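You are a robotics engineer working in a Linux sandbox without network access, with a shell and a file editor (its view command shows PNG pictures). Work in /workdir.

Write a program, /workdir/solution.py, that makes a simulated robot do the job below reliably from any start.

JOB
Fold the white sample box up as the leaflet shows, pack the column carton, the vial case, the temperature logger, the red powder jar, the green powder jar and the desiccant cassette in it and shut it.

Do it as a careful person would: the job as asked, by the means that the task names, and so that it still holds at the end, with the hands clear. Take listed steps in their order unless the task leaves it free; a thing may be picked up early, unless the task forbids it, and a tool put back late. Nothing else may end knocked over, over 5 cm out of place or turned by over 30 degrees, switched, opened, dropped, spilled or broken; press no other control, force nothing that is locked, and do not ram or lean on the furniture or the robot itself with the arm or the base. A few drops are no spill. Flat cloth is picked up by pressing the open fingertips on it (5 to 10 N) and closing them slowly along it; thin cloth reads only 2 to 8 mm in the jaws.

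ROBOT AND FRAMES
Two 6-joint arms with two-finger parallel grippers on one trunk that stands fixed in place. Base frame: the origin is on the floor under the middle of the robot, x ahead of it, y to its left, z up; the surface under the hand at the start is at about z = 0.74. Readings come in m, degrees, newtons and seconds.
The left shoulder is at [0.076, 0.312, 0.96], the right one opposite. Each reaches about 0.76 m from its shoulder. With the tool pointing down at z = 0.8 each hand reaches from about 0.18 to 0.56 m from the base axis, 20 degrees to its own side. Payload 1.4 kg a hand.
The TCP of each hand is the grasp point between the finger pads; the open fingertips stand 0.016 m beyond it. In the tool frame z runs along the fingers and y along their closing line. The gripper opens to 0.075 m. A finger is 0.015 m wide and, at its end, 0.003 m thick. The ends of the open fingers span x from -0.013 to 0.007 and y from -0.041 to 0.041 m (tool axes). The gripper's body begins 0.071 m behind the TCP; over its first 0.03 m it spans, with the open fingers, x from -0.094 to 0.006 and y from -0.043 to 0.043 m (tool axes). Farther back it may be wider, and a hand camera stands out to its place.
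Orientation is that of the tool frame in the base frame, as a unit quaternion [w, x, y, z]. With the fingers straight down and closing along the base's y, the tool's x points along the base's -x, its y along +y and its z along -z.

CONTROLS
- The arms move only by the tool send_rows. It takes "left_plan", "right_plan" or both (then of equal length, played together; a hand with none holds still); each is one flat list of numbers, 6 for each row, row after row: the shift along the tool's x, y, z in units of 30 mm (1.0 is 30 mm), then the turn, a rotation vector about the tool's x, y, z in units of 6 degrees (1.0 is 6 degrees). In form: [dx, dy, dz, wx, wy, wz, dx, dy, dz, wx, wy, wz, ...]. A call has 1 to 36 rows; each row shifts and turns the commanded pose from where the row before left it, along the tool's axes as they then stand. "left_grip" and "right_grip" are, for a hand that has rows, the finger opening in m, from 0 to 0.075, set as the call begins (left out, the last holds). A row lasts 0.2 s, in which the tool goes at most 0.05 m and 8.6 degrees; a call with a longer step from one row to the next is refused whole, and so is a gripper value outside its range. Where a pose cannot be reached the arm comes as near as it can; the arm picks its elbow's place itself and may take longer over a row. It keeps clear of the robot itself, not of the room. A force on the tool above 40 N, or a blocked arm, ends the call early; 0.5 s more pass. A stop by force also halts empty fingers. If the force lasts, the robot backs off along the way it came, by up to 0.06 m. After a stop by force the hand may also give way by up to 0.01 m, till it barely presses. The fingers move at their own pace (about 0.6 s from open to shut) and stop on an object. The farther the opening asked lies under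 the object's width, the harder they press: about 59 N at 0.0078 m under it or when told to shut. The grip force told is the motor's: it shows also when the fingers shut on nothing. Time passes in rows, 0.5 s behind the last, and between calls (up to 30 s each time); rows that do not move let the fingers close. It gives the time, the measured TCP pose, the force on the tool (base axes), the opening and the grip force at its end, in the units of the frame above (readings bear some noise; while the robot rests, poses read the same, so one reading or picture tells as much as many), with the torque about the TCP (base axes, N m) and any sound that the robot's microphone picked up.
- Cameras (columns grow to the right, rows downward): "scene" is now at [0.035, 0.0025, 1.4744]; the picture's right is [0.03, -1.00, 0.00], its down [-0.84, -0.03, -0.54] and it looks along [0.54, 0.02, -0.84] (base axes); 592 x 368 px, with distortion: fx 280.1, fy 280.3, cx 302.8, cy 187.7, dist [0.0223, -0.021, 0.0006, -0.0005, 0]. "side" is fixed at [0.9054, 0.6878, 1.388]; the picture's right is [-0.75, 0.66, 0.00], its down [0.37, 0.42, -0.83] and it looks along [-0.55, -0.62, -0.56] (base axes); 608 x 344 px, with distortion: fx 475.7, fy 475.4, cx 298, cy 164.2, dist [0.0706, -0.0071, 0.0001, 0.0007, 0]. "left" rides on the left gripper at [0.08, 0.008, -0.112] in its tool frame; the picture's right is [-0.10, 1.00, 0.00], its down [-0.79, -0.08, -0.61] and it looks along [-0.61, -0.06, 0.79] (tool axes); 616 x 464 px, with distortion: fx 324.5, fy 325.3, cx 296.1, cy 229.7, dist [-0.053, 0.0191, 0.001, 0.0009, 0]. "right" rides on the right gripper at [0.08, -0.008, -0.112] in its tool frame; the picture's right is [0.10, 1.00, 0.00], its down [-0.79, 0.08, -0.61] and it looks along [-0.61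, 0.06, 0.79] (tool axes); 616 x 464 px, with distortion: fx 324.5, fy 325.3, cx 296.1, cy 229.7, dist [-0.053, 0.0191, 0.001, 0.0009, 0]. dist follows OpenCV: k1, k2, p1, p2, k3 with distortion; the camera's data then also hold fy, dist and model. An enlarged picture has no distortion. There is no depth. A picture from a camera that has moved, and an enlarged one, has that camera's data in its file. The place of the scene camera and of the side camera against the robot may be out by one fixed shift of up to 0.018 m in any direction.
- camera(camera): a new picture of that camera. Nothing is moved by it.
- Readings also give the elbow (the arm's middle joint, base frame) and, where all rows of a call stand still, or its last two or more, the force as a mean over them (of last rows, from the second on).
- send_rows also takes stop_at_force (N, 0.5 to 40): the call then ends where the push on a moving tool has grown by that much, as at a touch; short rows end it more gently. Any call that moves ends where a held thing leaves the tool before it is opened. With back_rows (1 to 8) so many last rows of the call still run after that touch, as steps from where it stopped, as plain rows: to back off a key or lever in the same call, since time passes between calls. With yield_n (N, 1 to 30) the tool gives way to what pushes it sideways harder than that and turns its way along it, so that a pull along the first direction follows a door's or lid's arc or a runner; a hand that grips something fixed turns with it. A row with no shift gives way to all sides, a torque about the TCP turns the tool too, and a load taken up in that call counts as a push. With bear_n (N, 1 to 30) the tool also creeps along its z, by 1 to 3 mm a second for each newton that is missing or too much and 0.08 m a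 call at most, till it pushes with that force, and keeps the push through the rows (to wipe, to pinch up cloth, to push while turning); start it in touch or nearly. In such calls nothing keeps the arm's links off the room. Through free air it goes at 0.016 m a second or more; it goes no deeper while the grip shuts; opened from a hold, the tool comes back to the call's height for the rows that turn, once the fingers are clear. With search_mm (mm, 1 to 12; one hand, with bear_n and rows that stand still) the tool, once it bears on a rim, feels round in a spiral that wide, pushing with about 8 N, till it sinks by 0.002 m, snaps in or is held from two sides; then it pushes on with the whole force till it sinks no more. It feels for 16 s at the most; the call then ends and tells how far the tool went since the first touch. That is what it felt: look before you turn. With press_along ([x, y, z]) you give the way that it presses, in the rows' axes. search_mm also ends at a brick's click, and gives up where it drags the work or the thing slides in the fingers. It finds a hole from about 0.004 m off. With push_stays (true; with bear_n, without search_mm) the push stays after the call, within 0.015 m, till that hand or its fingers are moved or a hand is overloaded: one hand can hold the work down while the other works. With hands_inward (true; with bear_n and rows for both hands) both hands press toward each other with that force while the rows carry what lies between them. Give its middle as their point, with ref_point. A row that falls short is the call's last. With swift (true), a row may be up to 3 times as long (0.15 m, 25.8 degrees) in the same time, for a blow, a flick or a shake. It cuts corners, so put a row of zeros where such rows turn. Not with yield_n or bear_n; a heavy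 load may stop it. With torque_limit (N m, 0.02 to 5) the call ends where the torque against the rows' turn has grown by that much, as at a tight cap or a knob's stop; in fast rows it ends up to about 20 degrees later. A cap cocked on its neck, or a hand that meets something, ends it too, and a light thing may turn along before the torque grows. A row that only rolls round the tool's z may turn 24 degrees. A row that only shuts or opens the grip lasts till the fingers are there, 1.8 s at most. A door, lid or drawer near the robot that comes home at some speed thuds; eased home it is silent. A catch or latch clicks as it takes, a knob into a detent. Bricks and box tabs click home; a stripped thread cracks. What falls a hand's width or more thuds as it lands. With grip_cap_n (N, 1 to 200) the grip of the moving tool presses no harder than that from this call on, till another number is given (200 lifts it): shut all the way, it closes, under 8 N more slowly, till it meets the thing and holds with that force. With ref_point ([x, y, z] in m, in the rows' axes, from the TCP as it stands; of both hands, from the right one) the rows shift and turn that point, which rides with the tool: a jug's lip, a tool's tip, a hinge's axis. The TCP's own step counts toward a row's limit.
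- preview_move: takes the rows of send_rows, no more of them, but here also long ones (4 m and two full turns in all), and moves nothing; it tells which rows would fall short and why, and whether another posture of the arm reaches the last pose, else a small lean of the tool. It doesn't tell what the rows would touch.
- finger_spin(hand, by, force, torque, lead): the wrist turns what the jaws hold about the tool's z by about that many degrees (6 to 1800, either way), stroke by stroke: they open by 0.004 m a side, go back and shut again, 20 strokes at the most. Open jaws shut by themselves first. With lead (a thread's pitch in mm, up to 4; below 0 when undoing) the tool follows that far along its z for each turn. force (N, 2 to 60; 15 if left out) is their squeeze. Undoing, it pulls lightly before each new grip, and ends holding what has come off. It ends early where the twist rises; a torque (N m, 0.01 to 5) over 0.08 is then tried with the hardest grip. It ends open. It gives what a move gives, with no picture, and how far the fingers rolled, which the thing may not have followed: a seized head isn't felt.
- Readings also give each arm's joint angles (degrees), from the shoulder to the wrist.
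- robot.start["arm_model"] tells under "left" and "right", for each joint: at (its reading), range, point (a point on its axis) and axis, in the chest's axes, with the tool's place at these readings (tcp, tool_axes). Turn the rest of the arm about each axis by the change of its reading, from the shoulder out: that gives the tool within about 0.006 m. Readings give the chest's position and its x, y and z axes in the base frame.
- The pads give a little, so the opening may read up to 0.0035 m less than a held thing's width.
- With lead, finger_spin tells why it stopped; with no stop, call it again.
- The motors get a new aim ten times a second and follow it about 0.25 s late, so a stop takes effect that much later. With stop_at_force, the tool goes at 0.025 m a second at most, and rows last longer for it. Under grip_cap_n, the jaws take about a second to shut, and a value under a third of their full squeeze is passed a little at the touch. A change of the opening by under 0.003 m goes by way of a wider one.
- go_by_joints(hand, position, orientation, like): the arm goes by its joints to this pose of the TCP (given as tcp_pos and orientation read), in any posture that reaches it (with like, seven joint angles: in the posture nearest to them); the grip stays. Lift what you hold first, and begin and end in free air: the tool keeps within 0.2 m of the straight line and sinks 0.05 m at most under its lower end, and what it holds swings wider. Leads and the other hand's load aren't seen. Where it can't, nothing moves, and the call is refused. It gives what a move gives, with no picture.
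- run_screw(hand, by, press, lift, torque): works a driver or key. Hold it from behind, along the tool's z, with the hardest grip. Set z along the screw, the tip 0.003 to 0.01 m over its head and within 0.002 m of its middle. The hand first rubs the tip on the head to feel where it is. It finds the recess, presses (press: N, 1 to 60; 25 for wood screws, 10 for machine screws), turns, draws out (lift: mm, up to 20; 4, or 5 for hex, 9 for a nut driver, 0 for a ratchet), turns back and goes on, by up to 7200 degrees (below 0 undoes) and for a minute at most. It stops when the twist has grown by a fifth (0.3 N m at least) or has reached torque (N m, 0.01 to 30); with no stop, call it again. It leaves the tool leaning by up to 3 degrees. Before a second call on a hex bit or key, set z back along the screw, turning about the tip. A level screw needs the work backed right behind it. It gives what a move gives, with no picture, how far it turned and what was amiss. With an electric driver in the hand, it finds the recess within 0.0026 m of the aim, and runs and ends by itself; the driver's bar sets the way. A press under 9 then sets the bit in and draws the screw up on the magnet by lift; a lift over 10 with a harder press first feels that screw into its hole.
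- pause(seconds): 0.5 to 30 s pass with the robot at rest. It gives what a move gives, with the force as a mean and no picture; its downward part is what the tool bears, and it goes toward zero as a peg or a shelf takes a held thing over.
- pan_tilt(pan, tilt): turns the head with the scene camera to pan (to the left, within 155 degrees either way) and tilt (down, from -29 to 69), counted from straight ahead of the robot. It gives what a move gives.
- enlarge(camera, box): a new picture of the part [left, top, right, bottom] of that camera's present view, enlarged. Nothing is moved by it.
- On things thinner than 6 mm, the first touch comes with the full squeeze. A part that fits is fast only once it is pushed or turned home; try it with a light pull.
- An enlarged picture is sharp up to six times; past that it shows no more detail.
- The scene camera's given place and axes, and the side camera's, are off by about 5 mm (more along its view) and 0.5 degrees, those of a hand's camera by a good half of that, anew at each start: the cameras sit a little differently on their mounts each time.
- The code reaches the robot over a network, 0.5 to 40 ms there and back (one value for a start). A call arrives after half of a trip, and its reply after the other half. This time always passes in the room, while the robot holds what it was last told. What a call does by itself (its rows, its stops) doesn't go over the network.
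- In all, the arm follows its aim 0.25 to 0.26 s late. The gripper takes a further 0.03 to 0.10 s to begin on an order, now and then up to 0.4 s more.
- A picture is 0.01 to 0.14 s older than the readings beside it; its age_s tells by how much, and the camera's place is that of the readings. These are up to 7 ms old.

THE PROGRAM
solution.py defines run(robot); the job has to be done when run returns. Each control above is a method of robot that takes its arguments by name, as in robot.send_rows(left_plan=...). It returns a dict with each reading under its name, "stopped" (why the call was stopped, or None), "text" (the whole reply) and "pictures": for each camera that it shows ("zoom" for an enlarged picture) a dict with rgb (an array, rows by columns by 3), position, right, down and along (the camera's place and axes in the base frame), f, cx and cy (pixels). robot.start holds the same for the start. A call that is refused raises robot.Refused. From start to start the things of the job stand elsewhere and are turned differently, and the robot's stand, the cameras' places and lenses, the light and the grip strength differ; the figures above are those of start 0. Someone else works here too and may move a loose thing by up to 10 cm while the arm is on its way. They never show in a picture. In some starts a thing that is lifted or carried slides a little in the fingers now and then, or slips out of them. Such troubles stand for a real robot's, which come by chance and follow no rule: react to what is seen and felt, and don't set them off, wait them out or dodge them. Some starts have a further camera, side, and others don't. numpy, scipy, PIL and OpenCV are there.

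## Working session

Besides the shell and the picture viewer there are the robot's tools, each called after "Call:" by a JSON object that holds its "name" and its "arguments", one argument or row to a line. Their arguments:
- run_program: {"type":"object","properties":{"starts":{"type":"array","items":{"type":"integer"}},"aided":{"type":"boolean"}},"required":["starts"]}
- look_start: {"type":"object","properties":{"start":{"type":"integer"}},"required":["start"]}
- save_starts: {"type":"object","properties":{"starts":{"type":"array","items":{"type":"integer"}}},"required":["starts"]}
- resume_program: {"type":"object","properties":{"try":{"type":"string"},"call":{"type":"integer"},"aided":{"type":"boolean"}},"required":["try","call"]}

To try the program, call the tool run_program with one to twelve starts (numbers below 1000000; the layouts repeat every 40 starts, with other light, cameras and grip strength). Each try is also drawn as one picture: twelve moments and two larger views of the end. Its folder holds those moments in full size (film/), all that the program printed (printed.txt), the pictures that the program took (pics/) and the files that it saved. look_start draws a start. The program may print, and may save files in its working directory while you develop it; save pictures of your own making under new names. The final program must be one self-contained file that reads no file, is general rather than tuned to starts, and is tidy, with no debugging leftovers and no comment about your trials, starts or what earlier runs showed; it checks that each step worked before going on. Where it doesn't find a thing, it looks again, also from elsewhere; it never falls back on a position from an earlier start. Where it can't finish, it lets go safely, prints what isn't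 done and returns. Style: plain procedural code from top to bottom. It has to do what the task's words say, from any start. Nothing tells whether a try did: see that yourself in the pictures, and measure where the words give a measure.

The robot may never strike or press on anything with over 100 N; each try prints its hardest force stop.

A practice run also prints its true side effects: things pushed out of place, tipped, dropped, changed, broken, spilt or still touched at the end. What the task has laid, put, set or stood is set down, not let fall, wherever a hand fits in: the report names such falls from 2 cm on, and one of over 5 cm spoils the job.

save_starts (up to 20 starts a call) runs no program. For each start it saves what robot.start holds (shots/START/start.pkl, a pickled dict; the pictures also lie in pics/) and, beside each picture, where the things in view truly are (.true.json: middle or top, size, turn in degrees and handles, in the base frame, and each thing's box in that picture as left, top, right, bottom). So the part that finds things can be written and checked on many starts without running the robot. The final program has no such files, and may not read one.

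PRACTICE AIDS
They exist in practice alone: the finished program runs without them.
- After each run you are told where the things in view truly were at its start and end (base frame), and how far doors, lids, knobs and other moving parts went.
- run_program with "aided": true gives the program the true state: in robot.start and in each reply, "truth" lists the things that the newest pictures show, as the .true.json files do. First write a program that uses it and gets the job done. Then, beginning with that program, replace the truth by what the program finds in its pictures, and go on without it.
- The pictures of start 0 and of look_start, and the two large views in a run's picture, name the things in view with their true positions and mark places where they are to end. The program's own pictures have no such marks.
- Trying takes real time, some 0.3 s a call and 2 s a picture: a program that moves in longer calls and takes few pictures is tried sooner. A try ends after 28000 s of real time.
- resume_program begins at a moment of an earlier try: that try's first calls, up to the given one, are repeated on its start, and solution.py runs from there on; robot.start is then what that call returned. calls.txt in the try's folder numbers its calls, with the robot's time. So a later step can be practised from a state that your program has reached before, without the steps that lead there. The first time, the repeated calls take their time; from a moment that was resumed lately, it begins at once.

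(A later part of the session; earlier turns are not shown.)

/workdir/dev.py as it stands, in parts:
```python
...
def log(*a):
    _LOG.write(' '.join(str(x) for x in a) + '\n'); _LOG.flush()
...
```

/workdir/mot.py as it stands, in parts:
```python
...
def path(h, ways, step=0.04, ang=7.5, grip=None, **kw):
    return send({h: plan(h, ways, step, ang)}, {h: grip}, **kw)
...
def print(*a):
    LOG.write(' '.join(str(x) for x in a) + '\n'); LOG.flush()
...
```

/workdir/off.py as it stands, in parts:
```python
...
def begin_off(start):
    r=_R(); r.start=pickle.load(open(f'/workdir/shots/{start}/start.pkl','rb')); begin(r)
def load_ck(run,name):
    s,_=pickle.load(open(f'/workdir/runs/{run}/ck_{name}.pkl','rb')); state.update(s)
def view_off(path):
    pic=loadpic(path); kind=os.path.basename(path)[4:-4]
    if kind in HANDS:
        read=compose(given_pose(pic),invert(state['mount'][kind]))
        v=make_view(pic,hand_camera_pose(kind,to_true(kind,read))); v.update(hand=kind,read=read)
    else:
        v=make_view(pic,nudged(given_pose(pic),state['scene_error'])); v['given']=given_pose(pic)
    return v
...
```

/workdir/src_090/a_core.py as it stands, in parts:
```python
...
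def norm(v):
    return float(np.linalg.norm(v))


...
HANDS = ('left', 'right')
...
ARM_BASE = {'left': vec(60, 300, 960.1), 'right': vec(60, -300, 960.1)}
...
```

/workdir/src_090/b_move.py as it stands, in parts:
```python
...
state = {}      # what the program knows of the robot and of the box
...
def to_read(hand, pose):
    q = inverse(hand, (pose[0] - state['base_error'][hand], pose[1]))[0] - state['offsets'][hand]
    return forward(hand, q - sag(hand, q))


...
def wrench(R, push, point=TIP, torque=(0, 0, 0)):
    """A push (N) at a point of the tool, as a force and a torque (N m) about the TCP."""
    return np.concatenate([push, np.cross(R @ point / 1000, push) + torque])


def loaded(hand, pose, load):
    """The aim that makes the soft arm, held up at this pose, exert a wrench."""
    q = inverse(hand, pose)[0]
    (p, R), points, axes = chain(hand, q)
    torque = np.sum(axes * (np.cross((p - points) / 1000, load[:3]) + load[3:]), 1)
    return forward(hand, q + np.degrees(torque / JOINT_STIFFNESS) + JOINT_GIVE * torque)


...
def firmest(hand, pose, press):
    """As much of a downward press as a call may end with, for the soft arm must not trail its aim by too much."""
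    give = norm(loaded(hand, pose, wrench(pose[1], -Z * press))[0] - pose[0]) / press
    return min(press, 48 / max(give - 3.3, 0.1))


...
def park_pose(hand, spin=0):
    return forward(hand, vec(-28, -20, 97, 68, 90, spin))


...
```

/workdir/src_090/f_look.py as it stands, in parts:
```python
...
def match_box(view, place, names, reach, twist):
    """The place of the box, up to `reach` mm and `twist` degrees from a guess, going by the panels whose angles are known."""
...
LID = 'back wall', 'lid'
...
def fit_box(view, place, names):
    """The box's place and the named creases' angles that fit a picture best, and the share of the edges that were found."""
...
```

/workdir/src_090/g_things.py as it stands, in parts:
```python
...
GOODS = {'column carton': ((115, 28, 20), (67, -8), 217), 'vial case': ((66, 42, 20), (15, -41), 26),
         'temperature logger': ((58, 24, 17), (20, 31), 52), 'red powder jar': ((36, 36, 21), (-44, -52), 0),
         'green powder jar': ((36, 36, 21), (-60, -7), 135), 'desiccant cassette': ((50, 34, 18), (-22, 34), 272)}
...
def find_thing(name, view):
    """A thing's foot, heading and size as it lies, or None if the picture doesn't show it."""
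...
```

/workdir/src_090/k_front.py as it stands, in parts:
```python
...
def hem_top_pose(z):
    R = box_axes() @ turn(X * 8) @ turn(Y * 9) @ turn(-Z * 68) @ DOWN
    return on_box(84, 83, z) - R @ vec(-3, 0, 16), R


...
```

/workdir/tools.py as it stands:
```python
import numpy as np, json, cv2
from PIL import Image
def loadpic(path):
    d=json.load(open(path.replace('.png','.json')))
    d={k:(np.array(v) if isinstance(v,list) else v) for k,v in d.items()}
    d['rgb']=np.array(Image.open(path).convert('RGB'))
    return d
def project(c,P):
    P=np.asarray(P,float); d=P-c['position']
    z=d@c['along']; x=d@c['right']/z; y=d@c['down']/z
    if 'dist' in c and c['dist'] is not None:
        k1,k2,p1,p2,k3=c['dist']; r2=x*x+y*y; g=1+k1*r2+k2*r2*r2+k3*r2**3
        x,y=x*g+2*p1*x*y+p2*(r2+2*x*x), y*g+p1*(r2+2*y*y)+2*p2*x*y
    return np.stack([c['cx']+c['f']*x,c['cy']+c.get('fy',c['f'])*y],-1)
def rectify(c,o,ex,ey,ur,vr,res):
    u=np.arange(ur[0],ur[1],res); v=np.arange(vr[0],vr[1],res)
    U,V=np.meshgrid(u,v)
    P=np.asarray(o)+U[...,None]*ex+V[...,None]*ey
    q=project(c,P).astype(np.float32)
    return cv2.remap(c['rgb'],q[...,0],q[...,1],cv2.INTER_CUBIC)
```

```bash
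cd /workdir && grep -H "pick #.*colum.* 17\.\]" runs/08[3-5]_*/log.txt runs/090*/log.txt | cut -c1-100; cat > t41.py <<'E'
exec(open('off.py').read())
begin_off(21); load_ck('090_start21','s6_554')
P='runs/090_start21/pics/'
state['reply']=state['robot'].start
print(state['place'],state['offsets'],state['base_error'],state['scene_error'])
for f in ('614_zoom.png','616_left.png','633_zoom.png'):
    if not os.path.exists(P+f): continue
    v=view_off(P+f)
    for n in GOODS:
        t=find_thing(n,v); print(f,n,t and (t['foot'],round(t['heading']),round(t['misfit'],1)))
E
python3 t41.py; ls runs/090_start21/pics | grep png | sed -n '/^61[0-9]/p'; grep "look #" runs/090_start21/log.txt | tail -18
```

```text
runs/085_start13/log.txt:  pick #534 colum [-93.  26.   0.  17.] spot [67. -8.] o28
runs/085_start15/log.txt:  pick #658 colum [-90.  26.  12.  17.] spot [67. -8.] o28
runs/085_start5/log.txt:  pick #495 colum [-87.  26.   0.  17.] spot [67. -8.] o28
runs/085_start7/log.txt:  pick #559 colum [-85.  26.   0.  17.] spot [67. -8.] o24
runs/085_start7/log.txt:  pick #572 colum [-85.  26.   0.  17.] spot [67. -8.] o28
runs/090_start21/log.txt:  pick #563 colum [-94.  26.   0.  17.] spot [67. -8.] o28
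runs/090_start29/log.txt:  pick #532 colum [-91.  26.   0.  17.] spot [67. -8.] o28
runs/090_start30/log.txt:  pick #498 colum [-86.  26.   0.  17.] spot [67. -8.] o28
[ 388.8 -145.    -7.8] {'left': array([-0.1, -0.3,  0.3, -0.3,  1.2,  0.2]), 'right': array([-0.8, -1. ,  0.7, -0.1, -2.7, -1.1])} {'left': array([-1.6, -1.4, -1.3]), 'right': array([ 3.6, -4.7,  0.1])} [  6.3  14.2 -12.9  -0.3  -0.5  -0.3]
614_zoom.png column carton (array([424.5, 102.5, 743. ]), 86, np.float64(0.4))
614_zoom.png vial case (array([358.9, 152.3, 743. ]), -102, np.float64(0.4))
614_zoom.png temperature logger (array([347.9,  58.5, 743. ]), -18, np.float64(0.3))
614_zoom.png red powder jar (array([287.7, 168.7, 743. ]), 22, np.float64(0.5))
614_zoom.png green powder jar (array([276.1,  68.7, 743. ]), 17, np.float64(0.3))
614_zoom.png desiccant cassette (array([228.1, 125.4, 743. ]), -101, np.float64(1.5))
616_left.png column carton (array([421. , 108.9, 743. ]), 86, np.float64(0.4))
616_left.png vial case (array([357.2, 156.4, 743. ]), -102, np.float64(0.4))
616_left.png temperature logger (array([346.2,  65.3, 743. ]), -16, np.float64(0.3))
616_left.png red powder jar (array([286.8, 172.2, 743. ]), 29, np.float64(0.7))
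616_left.png green powder jar (array([275.,  75., 743.]), 27, np.float64(0.7))
616_left.png desiccant cassette (array([227.6, 130.5, 743. ]), -111, np.float64(1.9))
633_zoom.png column carton (array([ 467.9, -200.6,  743. ]), -82, np.float64(1.3))
633_zoom.png vial case (array([358.7, 152.4, 743. ]), -102, np.float64(0.4))
633_zoom.png temperature logger (array([347.7,  58.5, 743. ]), -18, np.float64(0.4))
633_zoom.png red powder jar (array([287.8, 168.7, 743. ]), 22, np.float64(0.5))
633_zoom.png green powder jar (array([276.3,  68.8, 743. ]), 16, np.float64(0.3))
633_zoom.png desiccant cassette None
611_zoom.png
612_zoom.png
614_zoom.png
616_left.png
  look #513 t1060 LF=20 () [ 381. -195.   -3.] 0.32 
  look #526 t1084 LF=70 () [ 381. -197.   -3.] 0.31 
  look #536 t1104  () [ 389. -146.   -8.] 0.33 
  look #554 t1161 B=45 L=2 () [ 389. -145.   -8.] 0.28 
  look #555 t1161  () [ 389. -145.   -8.] 0.29 
  look #573 t1193  () [ 393. -160.  -11.] 0.08 
  look #574 t1193  () [ 391. -159.  -10.] 0.06 
  look #585 t1230  () [ 404. -183.  -12.] 0.06 
  look #586 t1230  () [ 405. -179.  -12.] 0.04 
  look #594 t1262  () [ 404. -183.  -12.] 0.07 
  look #604 t1280  () [ 404. -183.  -12.] 0.07 
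  look #612 t1295  () [ 404. -183.  -12.] 0.07 
  look #622 t1313  () [ 404. -183.  -12.] 0.07 
  look #630 t1328  () [ 404. -183.  -12.] 0.07 
  look #633 t1328  () [ 404. -183.  -12.] 0.07 
  look #643 t1348  () [ 396. -157.  -11.] 0.04 
  look #644 t1348  () [ 398. -153.  -12.] 0.03 
  look #645 t1348  () [ 396. -152.  -12.] 0.06 
```

```bash
cd /workdir && sed -n '190,215p' runs/090_start21/log.txt | cut -c1-120; sed -n '576,604p' runs/090_start21/calls.txt | tr '\n' ';'; echo; sed -n '532,543p' runs/090_start29/calls.txt | tr '\n' ';'; echo;  sed -n '498,509p' runs/090_start30/calls.txt | tr '\n' ';'; cat >> t41.py <<'E'
park=lambda *a: None
state['reply']=dict(state['robot'].start)
for h in HANDS:
    p,R=to_read(h,park_pose(h)); state['reply'][h+'_tcp_pos']=list(p/1000); state['reply'][h+'_orientation']=list(np.roll(Rotation.from_matrix(R).as_quat(),1)); state['command'][h]=p,R
import time
for f in ('611_zoom.png','631_zoom.png'):
    v=view_off(P+f); t=time.time(); pl,an,sh=fit_box(v,match_box(v,state['place'],LID,32,6),LID); print(f,pl,an['back wall'],an['lid'],sh,time.time()-t)
for f in sorted(glob.glob(P+'6[3-6]*_left.png')):
    v=view_off(f); t=find_thing('column carton',v); print(f,t)
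E
python3 t41.py | tail -12
```

```text
  look #555 t1161  () [ 389. -145.   -8.] 0.29 
  spot #558 colum hand 0.4 None 
  pick #563 colum [-94.  26.   0.  17.] spot [67. -8.] o28
  look #573 t1193  () [ 393. -160.  -11.] 0.08 
  look #574 t1193  () [ 391. -159.  -10.] 0.06 
  spot #575 desic  9.0 None 
  spot #578 colum hand 2.8 None 
  pick #583 colum None spot [67. -8.] o53
  look #585 t1230  () [ 404. -183.  -12.] 0.06 
  look #586 t1230  () [ 405. -179.  -12.] 0.04 
  spot #587 desic  9.0 None 
  spot #590 colum hand 3.0 None 
  pick #592 colum None spot [67. -8.] o53
  look #594 t1262  () [ 404. -183.  -12.] 0.07 
  spot #595 desic  9.0 None 
  spot #598 colum hand 2.5 None 
  spot #600 colum hand 9.0 None 
  pick #602 colum None spot [67. -8.] o53
  look #604 t1280  () [ 404. -183.  -12.] 0.07 
  spot #605 desic  9.0 None 
  spot #608 colum hand 9.0 None 
  pick #610 colum None spot [67. -8.] o53
  look #612 t1295  () [ 404. -183.  -12.] 0.07 
  spot #613 desic  9.0 None 
  spot #616 colum hand 2.5 None 
  spot #618 colum hand 9.0 None 
576 1209.8 s enlarge;577 1214.7 s send_rows;578 1214.7 s camera;579 1217.6 s send_rows;580 1218.5 s send_rows;581 1219.4 s send_rows;582 1223.2 s send_rows;583 1224.9 s send_rows;584 1229.5 s send_rows;585 1229.5 s enlarge;586 1230.1 s enlarge;587 1246.7 s enlarge;588 1247.8 s enlarge;589 1253.0 s send_rows;590 1253.0 s camera;591 1255.8 s send_rows;592 1257.4 s send_rows;593 1262.0 s send_rows;594 1262.0 s enlarge;595 1262.5 s enlarge;596 1263.4 s enlarge;597 1268.5 s send_rows;598 1268.5 s camera;599 1270.7 s send_rows;600 1270.7 s camera;601 1273.5 s send_rows;602 1275.0 s send_rows;603 1279.6 s send_rows;604 1279.6 s enlarge;
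532 1100.3 s send_rows;533 1101.2 s send_rows;534 1103.4 s send_rows;535 1104.9 s send_rows;536 1105.8 s send_rows;537 1108.0 s send_rows;538 1109.1 s send_rows;539 1110.9 s send_rows;540 1115.0 s send_rows;541 1115.1 s enlarge;542 1115.6 s enlarge;543 1119.7 s send_rows;
498 1037.8 s send_rows;499 1038.7 s send_rows;500 1041.0 s send_rows;501 1042.5 s send_rows;502 1043.4 s send_rows;503 1045.4 s send_rows;504 1046.3 s send_rows;505 1047.5 s send_rows;506 1049.2 s send_rows;507 1053.8 s send_rows;508 1053.8 s enlarge;509 1054.3 s enlarge;633_zoom.png vial case (array([358.7, 152.4, 743. ]), -102, np.float64(0.4))
633_zoom.png temperature logger (array([347.7,  58.5, 743. ]), -18, np.float64(0.4))
633_zoom.png red powder jar (array([287.8, 168.7, 743. ]), 22, np.float64(0.5))
633_zoom.png green powder jar (array([276.3,  68.8, 743. ]), 16, np.float64(0.3))
633_zoom.png desiccant cassette None
611_zoom.png [ 388.8 -145.    -7.8] 45.0 1.5 0.2783687810526718 2.665005683898926
631_zoom.png [ 392.5 -150.    -8.4] 40.0 0.0 0.25998588207453305 2.7235591411590576
runs/090_start21/pics/636_left.png {'foot': array([ 461.6, -199.5,  743. ]), 'heading': np.float64(94.09777834087947), 'size': (115, 28, 20), 'misfit': np.float64(2.832123330278075)}
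runs/090_start21/pics/649_left.png {'foot': array([ 474.1, -225. ,  743. ]), 'heading': np.float64(-86.04548459262237), 'size': (115, 28, 20), 'misfit': np.float64(3.000952510137563)}
runs/090_start21/pics/657_left.png {'foot': array([ 473.5, -222.9,  743. ]), 'heading': np.float64(-86.2882379613773), 'size': (115, 28, 20), 'misfit': np.float64(2.463221182492087)}
runs/090_start21/pics/659_left.png None
runs/090_start21/pics/667_left.png None
```

```bash
cd /workdir && cat src/k_front.py; for d in runs/085_start* runs/090_start*; do echo "$d: $(grep -c 'CHECKPOINT front' $d/log.txt) | $(grep -B1 'CHECKPOINT front' $d/log.txt | grep look | head -1 | cut -c18-60) | $(grep 'goal 83,25\|goal 81,34' $d/log.txt | head -2 | sed 's/.* at //; s/roll.*\] / /' | tr '\n' ' ') | $(grep -m1 -o 'goal 84,15.*' $d/log.txt | cut -c12-26) $(grep ' press' $d/log.txt | head -2 | cut -d' ' -f3- | cut -c1-22 | tr '\n' ' ')"; done
```

```text
# ---------------------------------------------------------------- the front wall and its inner wall
# The right hand holds the front wall upright, the left one tucks the inner wall down round the ears and clamps it,
# and the right one presses the wall top until the tabs click into their slots.

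FRONT_ROLL = 31


def front_crease():
    return crease_at('front wall', 1, 28, 4.5)


def stand_front(goal):
    """Raise the front wall toward an angle and hold it there."""
    crease = front_crease()
    pin = widest_pin(crease) + 3.5 * (crease['angle'] > 38)
    pin, start = min(pin, 32.5), np.clip(1.6 * (pin - 32.5), 0, 10) - 2
    if catch_flap(crease, pin, jaw_opening(crease, pin - 1, FRONT_ROLL, goal), FRONT_ROLL, start):
        set_grip('right', None, rows=3, grip_cap_n=14)
    return not state['lost']['right']


def front_upright():
    """See where the held front wall stands and set it upright. False if the finger behind it leaves the inner wall no room."""
    glance(*HEM)
    crease = front_crease()
    pin, width, roll = bite_now(crease)
    goal = jaw_opening(crease, pin, roll, 88)
    if pin + crease['flex'] < 26.5 or abs(goal - width) > 9 or (where('right')[1] @ vec(0, -width / 2, 16) + where('right')[0])[2] > TABLE + 12:
        return False
    if abs(goal - width) > 1:
        set_grip('right', goal, rows=4, grip_cap_n=16)
    return opening('right') < goal + 2.5 and set_grip('right', None, rows=1, grip_cap_n=40)


def hem_pose(y, z, roll, width, lean=11):
    """The left tool with its inner fingertip at (y, z), near the front wall's near end."""
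    R = box_axes() @ turn(-X * roll) @ turn(-Y * lean) @ DOWN
    return on_box(-81, y, z) - R @ vec(6, -width / 2, 16), R


def hem_top_pose(z):
    R = box_axes() @ turn(X * 8) @ turn(Y * 9) @ turn(-Z * 68) @ DOWN
    return on_box(84, 83, z) - R @ vec(-3, 0, 16), R


def hem_room():
    crease = front_crease()
    plunge = hem_pose(72, 30, 22, 46)
    bent = loaded('left', plunge, wrench(plunge[1], box_axes() @ vec(0, 7, -5)))
    press, clamp = hem_top_pose(53), hem_pose(76, 14, 0, 10, 6)
    margins = (lambda: on_table(on_box(-83, 75, 0)), lambda: 485 - norm((press[0] - ARM_BASE['right'])[:2]),
               lambda: room('left', [clamp, raised(clamp, 75), plunge, bent, hem_pose(57, 62, 28, 46)], 46, park_pose('right')),
               lambda: room('right', [loaded('right', press, wrench(press[1], -Z * 29))], 0, to_read('left', clamp)) - 7,
               lambda: room('right', [raised(press, 12)], 0, to_read('left', clamp)) - 12,
               lambda: room('right', [press, raised(press, 50), bite_pose(crease, 30, 55, FRONT_ROLL), bite_pose(crease, 5, 75, -2, 115)], 52, park_pose('left')) - 5)
    return least(margin() for margin in margins)


def tuck_inner_wall():
    """Press the inner wall down along an arc and pinch it to the front wall."""
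    if not arrive('left', hem_pose(63, 98, 28, 46), hem_pose(63, 80, 28, 46), step=15, within=2, grip=46):
        return False
    for angle, push in ((-8, 2), (8, 5), (25, 7), (42, 8), (58, 8)):
        y, z = 89 - 32 * cos(angle), 57 - 32 * sin(angle)
        pose = hem_pose(y, z, 28 if angle < 50 else 22, 46)
        load = wrench(pose[1], box_axes() @ vec(0, sin(max(angle, 0)), -cos(angle)) * push, vec(6, -23, 16))
        if not glide('left', [pose], [load], rest=2, trail=72) or where('left')[0][2] - pose[0][2] > max(15, 54 - z):
            return False
    return (glide('left', [hem_pose(73, 27, 16, 28)], box_axes() @ vec(0, 6, -5), grip=28, grip_cap_n=55, rest=3, trail=76)
            and glide('left', [hem_pose(75, 26, 12, 16)], box_axes() @ vec(0, 2, -6), grip=0, rest=3, trail=72))


def leave_hem():
    """Draw the right hand out from beside the left one."""
    p, R = where('right')
    way = [(p + box_axes() @ vec(*by), R) for by in ((0, 0, 0), (7, 1, 14), (22, -6, 44), (40, -30, 74), (45, -100, 105))]
    return glide('right', way, step=12, rest=0, grip=opening('right') + 4, grip_cap_n=200)


def clamp_hem():
    """Take the hem deep between the left fingers."""
    for y, z, roll, width, push in ((78, 34, 4, 12, (0, 0, -5)), (74, 32, 2, 22, (0, 1, -2)), (74, 14, 2, 22, (0, 1, -7)), (79, 14, 0, 10, (0, 0, -5))):
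        if not glide('left', [hem_pose(y, z, roll, width, 6)], box_axes() @ vec(*push), grip=width * (width > 20), grip_cap_n=200, rest=3):
            return False
    return True


def press_hem():
    """Press the wall top down while the left fingers let the inner wall slip into its slots."""
    park('right')
    state['angles'].update(dict.fromkeys(SIDE_WALLS, 88))
    glance(*HEM)
    top, clicks = hem_top_pose(53), state['clicks']
    aside = top[0] + box_axes() @ vec(0, -90, 50), top[1]
    if (swing('right', aside, grip=0, grip_cap_n=20) and arrive('right', raised(top, 12), step=15, within=1.5)
            and glide('left', [where('left')], grip=0, grip_cap_n=6, rest=3) and glide('right', [top], -Z * 10) and glide('right', [top], -Z * 29, rest=30)):
        for width, press in ((15, 29), (26, 29), (0, 29), (26, 29), (0, 31), (26, 31), (0, 33), (26, 33)):
            if state['clicks'] > clicks + 1 or not (glide('right', [top], -Z * press, rest=0) and set_grip('left', width, rows=7, grip_cap_n=30)):
                break
        set_grip('left', 30, rows=15, grip_cap_n=200)
    lift_off('right', 50)
    withdraw('right')


def make_hem():
    make_room(hem_room, 0)
    if not (stand_front(86) and front_upright()):
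        dwell(3)
        let_go(front_crease())
    elif swing('left', hem_pose(140, 112, 28, 44), grip=44, grip_cap_n=200) and tuck_inner_wall():
        if leave_hem() and clamp_hem():
            press_hem()
        # A hem that isn't locked springs apart and would cling to half-open fingers.
        glide('left', [raised(where('left'), 12)], grip=72, grip_cap_n=200, rest=4)
        lift_off('left', 85)
    else:
        p, R = where('left')
        glide('left', [(p, R), hem_pose(60, 62, 28, 46), hem_pose(63, 100, 28, 46), hem_pose(140, 110, 28, 46)], step=12, grip=46, rest=0)
        let_go(front_crease())


def hem_locked():
    angles = state['angles']
    return angles['front wall'] > 82 and angles['wall top'] > 74 and flap_angle('inner wall') > 168


def roll_in_front():
    for _ in range(12):
        state['most press'] = 25
        if flap_angle('front wall') < 13:
            crease_flap('inner wall', 81, 62, 58)
            crease_flap('front wall', 25, 18, 15)
        if flap_angle('front wall') < 42.5:
            make_room(lambda: bite_room(front_crease()), 3)
            if stand_front(82):
                dwell(5)
            let_go(front_crease())
        else:
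            make_hem()
        look(*HEM)
        if hem_locked():
            state['angles'].update({**dict.fromkeys(SIDE_WALLS, 89), **{side + ' front ear': 90 for side in SIDES}})
            return
    raise Trouble('the inner wall would not lock')
runs/085_start1: 1 | F=44 T=2 I=72 () [ 379. -208.   11.] 0.35  | -82,64,39  o46 g3 F=90 T=12 I=120 nS=84 fS=84 nFE=90 fFE=90 [-1.  1. -0.] -82,77,33  o13 g54 F=90 T=37 I=126 nS=87 fS=87 nFE=90 fFE=90 [-2.  2. -1.]  | at -86,88,5 rol [80. 84. 54.] f11 F=90 [76. 82. 51.] f28 F=90 
runs/085_start11: 1 | F=48 T=28 I=53 () [ 362. -183.   12.] 0.37  | -81,64,47  o46 g2 F=88 T=24 I=93 nS=82 fS=82 nFE=89 fFE=89 [-1. -0.  0.] -82,74,37  o15 g57 F=89 T=37 I=117 nS=86 fS=86 nFE=90 fFE=90 [-2. -0. -1.]  | at -86,86,5 rol [82. 83. 54.] f13 F=90 [76. 82. 46.] f29 F=90 
runs/085_start13: 2 | F=46 T=26 I=52 (I=70) [ 386. -296.   -5.] 0 | -80,63,48  o46 g3 F=90 T=8 I=100 nS=80 fS=81 nFE=90 fFE=90 [0. 0. 0.] -82,77,51  o8 g57 F=90 T=8 I=118 nS=83 fS=83 nFE=90 fFE=90 [-1.  0. -1.]  | at -88,82,6 rol [84. 84. 56.] f11 F=90 [78. 82. 48.] f29 F=90 
runs/085_start15: 4 | F=48 T=28 I=54 (I=74) [ 429. -267.    6.] 0 | -80,65,48  o46 g2 F=90 T=10 I=101 nS=81 fS=82 nFE=91 fFE=91 [-1.  0.  0.] -82,79,53  o8 g55 F=90 T=11 I=118 nS=84 fS=84 nFE=91 fFE=91 [-1.  0.  0.]  | at -83,85,18 ro [83. 84. 55.] f13 F=90 [77. 82. 46.] f29 F=90 
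runs/085_start17: 1 | F=48 T=28 I=49 (I=71) [ 390. -254.   -4.] 0 | -79,64,44  o46 g2 F=90 T=11 I=110 nS=82 fS=82 nFE=90 fFE=90 [-0.  0. -1.] -81,73,37  o17 g52 F=90 T=29 I=121 nS=86 fS=86 nFE=90 fFE=90 [-0.  0. -1.]  | at -87,89,6 rol [82. 84. 54.] f16 F=90 [77. 81. 44.] f30 F=90 
runs/085_start18: 1 | F=48 T=28 I=47 (I=70) [ 365. -323.   -1.] 0 | -81,64,46  o46 g2 F=90 T=12 I=110 nS=84 fS=83 nFE=90 fFE=91 [ 0.  2. -0.] -82,76,38  o14 g58 F=90 T=31 I=124 nS=86 fS=86 nFE=90 fFE=90 [ 0.  3. -1.]  | at -87,87,7 rol [79. 82. 56.] f12 F=90 [72. 79. 53.] f29 F=90 
runs/085_start3: 1 | F=48 T=30 I=32 (I=62) [ 374. -290.    5.] 0 | -81,65,41  o46 g3 F=90 T=9 I=120 nS=84 fS=84 nFE=90 fFE=90 [0. 2. 0.] -81,76,35  o14 g58 F=90 T=31 I=127 nS=86 fS=86 nFE=90 fFE=90 [-1.  3. -1.]  | at -85,88,5 rol [83. 82. 55.] f13 F=91 [77. 81. 51.] f29 F=90 
runs/085_start5: 1 | F=44 T=30 I=50 (I=74) [ 370. -252.   14.] 0 | -81,65,45  o46 g3 F=90 T=10 I=111 nS=82 fS=82 nFE=90 fFE=90 [ 0.  0. -1.] -83,71,39  o16 g51 F=90 T=25 I=122 nS=86 fS=86 nFE=90 fFE=90 [ 0.  0. -1.]  | at -88,87,5 rol [80. 83. 56.] f15 F=90 [75. 80. 50.] f30 F=90 
runs/085_start6: 3 | F=48 T=4 I=72 (I=74) [ 428. -313.   -1.] 0. | -81,65,49  o46 g2 F=90 T=6 I=105 nS=81 fS=82 nFE=90 fFE=90 [0. 0. 0.] -83,78,54  o8 g53 F=90 T=7 I=120 nS=84 fS=84 nFE=90 fFE=90 [0. 0. 0.]  | at -83,83,23 ro [81. 83. 54.] f14 F=90 [76. 80. 46.] f29 F=90 
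runs/085_start7: 1 | F=40 T=30 I=52 () [ 390. -262.   -2.] 0.44  | -80,65,42  o46 g2 F=90 T=11 I=115 nS=83 fS=84 nFE=90 fFE=90 [ 0. -0. -0.] -81,76,34  o14 g55 F=90 T=33 I=126 nS=86 fS=86 nFE=90 fFE=90 [-1. -0. -0.]  | at -87,86,5 rol [83. 85. 54.] f15 F=90 [78. 83. 46.] f30 F=90 
runs/085_start8: 1 | F=47 T=29 I=48 (I=72) [ 386. -273.    5.] 0 | -80,64,50  o46 g2 F=91 T=11 I=101 nS=81 fS=81 nFE=91 fFE=91 [ 0. -1.  0.] -81,72,43  o18 g51 F=90 T=20 I=120 nS=85 fS=85 nFE=90 fFE=90 [-0. -1. -1.]  | at -88,88,6 rol [79. 81. 53.] f12 F=90 [75. 80. 49.] f28 F=90 
runs/085_start9: 1 | F=48 T=4 I=57 () [ 384. -240.    8.] 0.35  | -78,63,41  o46 g2 F=89 T=17 I=106 nS=83 fS=83 nFE=89 fFE=89 [-0.  0.  0.] -78,73,34  o17 g59 F=90 T=33 I=119 nS=86 fS=86 nFE=90 fFE=90 [-1.  1. -1.]  | at -84,88,4 rol [81. 82. 57.] f14 F=90 [75. 81. 50.] f29 F=90 
runs/090_start20: 4 | F=52 T=1 I=76 () [ 409. -304.    0.] 0.37  | -81,62,50  o46 g2   -82,69,42  o19 g50    | at -85,85,5 rol [86. 83. 56.] f11  [81. 84. 56.] f3  
runs/090_start21: 1 | F=48 T=28 I=48 () [ 381. -241.    7.] 0.38  | -80,62,48  o46 g3   -82,78,51  o8 g55    | at -82,84,18 ro [80. 84. 56.] f14  [74. 82. 48.] f31  
runs/090_start22: 1 | F=48 T=27 I=52 () [ 377. -242.    7.] 0.36  | -82,63,45  o46 g2   -82,72,38  o16 g53    | at -86,88,6 rol [82. 81. 55.] f12  [78. 81. 52.] f28  
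runs/090_start23: 1 | F=44 T=28 I=45 () [ 388. -251.   15.] 0.39  | -82,64,47  o46 g2   -82,72,40  o18 g52    | at -85,86,8 rol [80. 81. 55.] f13  [76. 80. 48.] f29  
runs/090_start24: 1 | F=48 T=30 I=47 () [ 386. -268.    7.] 0.45  | -83,63,43  o46 g2   -84,74,34  o15 g54    | at -88,88,5 rol [84. 82. 55.] f14  [78. 81. 51.] f29  
runs/090_start25: 2 | F=44 T=28 I=52 () [ 420. -270.    7.] 0.37  | -83,64,51  o46 g2   -83,73,42  o16 g56    | at -83,87,8 rol [82. 82. 55.] f12  [76. 82. 47.] f29  
runs/090_start26: 0 |  |  |  
runs/090_start27: 1 | F=48 T=30 I=47 () [ 375. -303.    1.] 0.46  | -80,61,47  o46 g2   -81,73,39  o16 g60    | at -85,87,9 rol [81. 82. 55.] f13  [76. 80. 50.] f29  
runs/090_start28: 1 | F=47 T=28 I=48 () [ 368. -280.   -2.] 0.42  | -80,61,42  o46 g3   -81,75,33  o14 g55    | at -86,89,7 rol [79. 81. 55.] f12  [73. 77. 49.] f28  
runs/090_start29: 1 | F=49 T=2 I=87 () [ 370. -241.   -2.] 0.39  | -82,63,44  o46 g2   -82,74,35  o17 g55    | at -86,90,5 rol [79. 83. 55.] f12  [74. 80. 48.] f29  
runs/090_start30: 1 | F=48 T=2 I=77 () [ 372. -280.   -6.] 0.39  | -84,63,46  o46 g2   -84,71,39  o17 g58    | at -87,87,3 rol [81. 82. 56.] f13  [76. 80. 49.] f31  
runs/090_start31: 2 | F=44 T=28 I=47 () [ 392. -309.    9.] 0.38  | -79,61,47  o46 g2   -80,72,36  o18 g54    | at -85,86,4 rol [80. 81. 55.] f13  [74. 81. 48.] f30  
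```

```bash
cd /workdir; cat > t42.py <<'E'
exec(open('off.py').read())
for d in sorted(glob.glob('runs/085_start*')+glob.glob('runs/090_start*')):
    st=int(d.split('start')[1]); L=open(d+'/log.txt').read().split('\n')
    cks=sorted(glob.glob(d+'/ck_front*.pkl'))
    if not cks: continue
    begin_off(st); load_ck(d[5:],os.path.basename(cks[0])[3:-4]); out=[]
    for i,l in enumerate(L):
        if ' press [' in l and 'glance' in ''.join(L[i-3:i]) and ' press [' not in L[i-1] and 'STOP' not in L[i-1]:
            g=[x for x in L[i-3:i] if 'glance' in x][-1]; state['place']=np.array(g.split('[')[1].split(']')[0].split(),float)
            top=hem_top_pose(53); give=norm(loaded('right',top,wrench(top[1],-Z*29))[0]-top[0])
            n=0
            while ' press [' in L[i+n] or 'STOP' in L[i+n] or 'TEXT' in L[i+n]: n+=1
            out.append('%s r%.0f lag%.0f firm%.0f n%d%s'%(state['place'],norm((top[0]-ARM_BASE['right'])[:2]),give,firmest('right',top,40),sum(' press [' in x for x in L[i:i+n]),' STOP' if 'STOP' in ''.join(L[i:i+n]) else ''))
    print(st,'edge',state['table edge'],' | '.join(out))
E
python3 t42.py
```

```text
1 edge 204.0 [ 385. -189.   -8.] r459 lag118 firm40 n6
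11 edge 188.0 [ 387. -190.   -7.] r460 lag118 firm40 n6
13 edge 192.0 [ 373. -194.   -8.] r446 lag113 firm40 n3
15 edge 300.0 [ 387. -189.  -15.] r463 lag122 firm40 n3
17 edge 252.0 [ 393. -196.   -9.] r464 lag120 firm40 n3
18 edge 252.0 [ 351. -225.  -16.] r417 lag104 firm40 n3
3 edge 252.0 [ 364. -226.  -16.] r429 lag108 firm40 n3
5 edge 252.0 [ 374. -194.   -9.] r447 lag114 firm40 n3
6 edge 300.0 [ 396. -206.  -18.] r467 lag123 firm40 n2 | [ 396. -206.  -18.] r467 lag123 firm40 n1
7 edge 252.0 [ 391. -194.   -9.] r463 lag120 firm40 n3
8 edge 252.0 [ 368. -197.  -10.] r441 lag112 firm40 n3
9 edge 192.0 [ 376. -193.   -8.] r449 lag114 firm40 n3
20 edge 348.0 [ 420. -172.   -9.] r498 lag134 firm38 n2 STOP | [ 426. -161.   -9.] r508 lag138 firm34 n2 STOP | [ 418. -148.   -7.] r506 lag137 firm35 n2 STOP
21 edge 196.0 [ 371. -196.   -8.] r443 lag112 firm40 n2 | [ 371. -196.   -8.] r443 lag112 firm40 n1
22 edge 252.0 [ 372. -220.   -8.] r435 lag108 firm40 n6
23 edge 300.0 [ 388. -197.  -16.] r462 lag121 firm40 n6
24 edge 252.0 [ 388. -222.   -8.] r450 lag113 firm40 n3
25 edge 300.0 [ 389. -193.  -16.] r464 lag122 firm40 n6
27 edge 204.0 [ 374. -221.   -8.] r437 lag109 firm40 n6
28 edge 204.0 [ 370. -223.  -16.] r436 lag111 firm40 n3
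29 edge 188.0 [ 376. -195.   -8.] r448 lag114 firm40 n6
30 edge 200.0 [ 367. -221.  -16.] r434 lag110 firm40 n6
31 edge 252.0 [ 372. -223.   -8.] r434 lag108 firm40 n6
```

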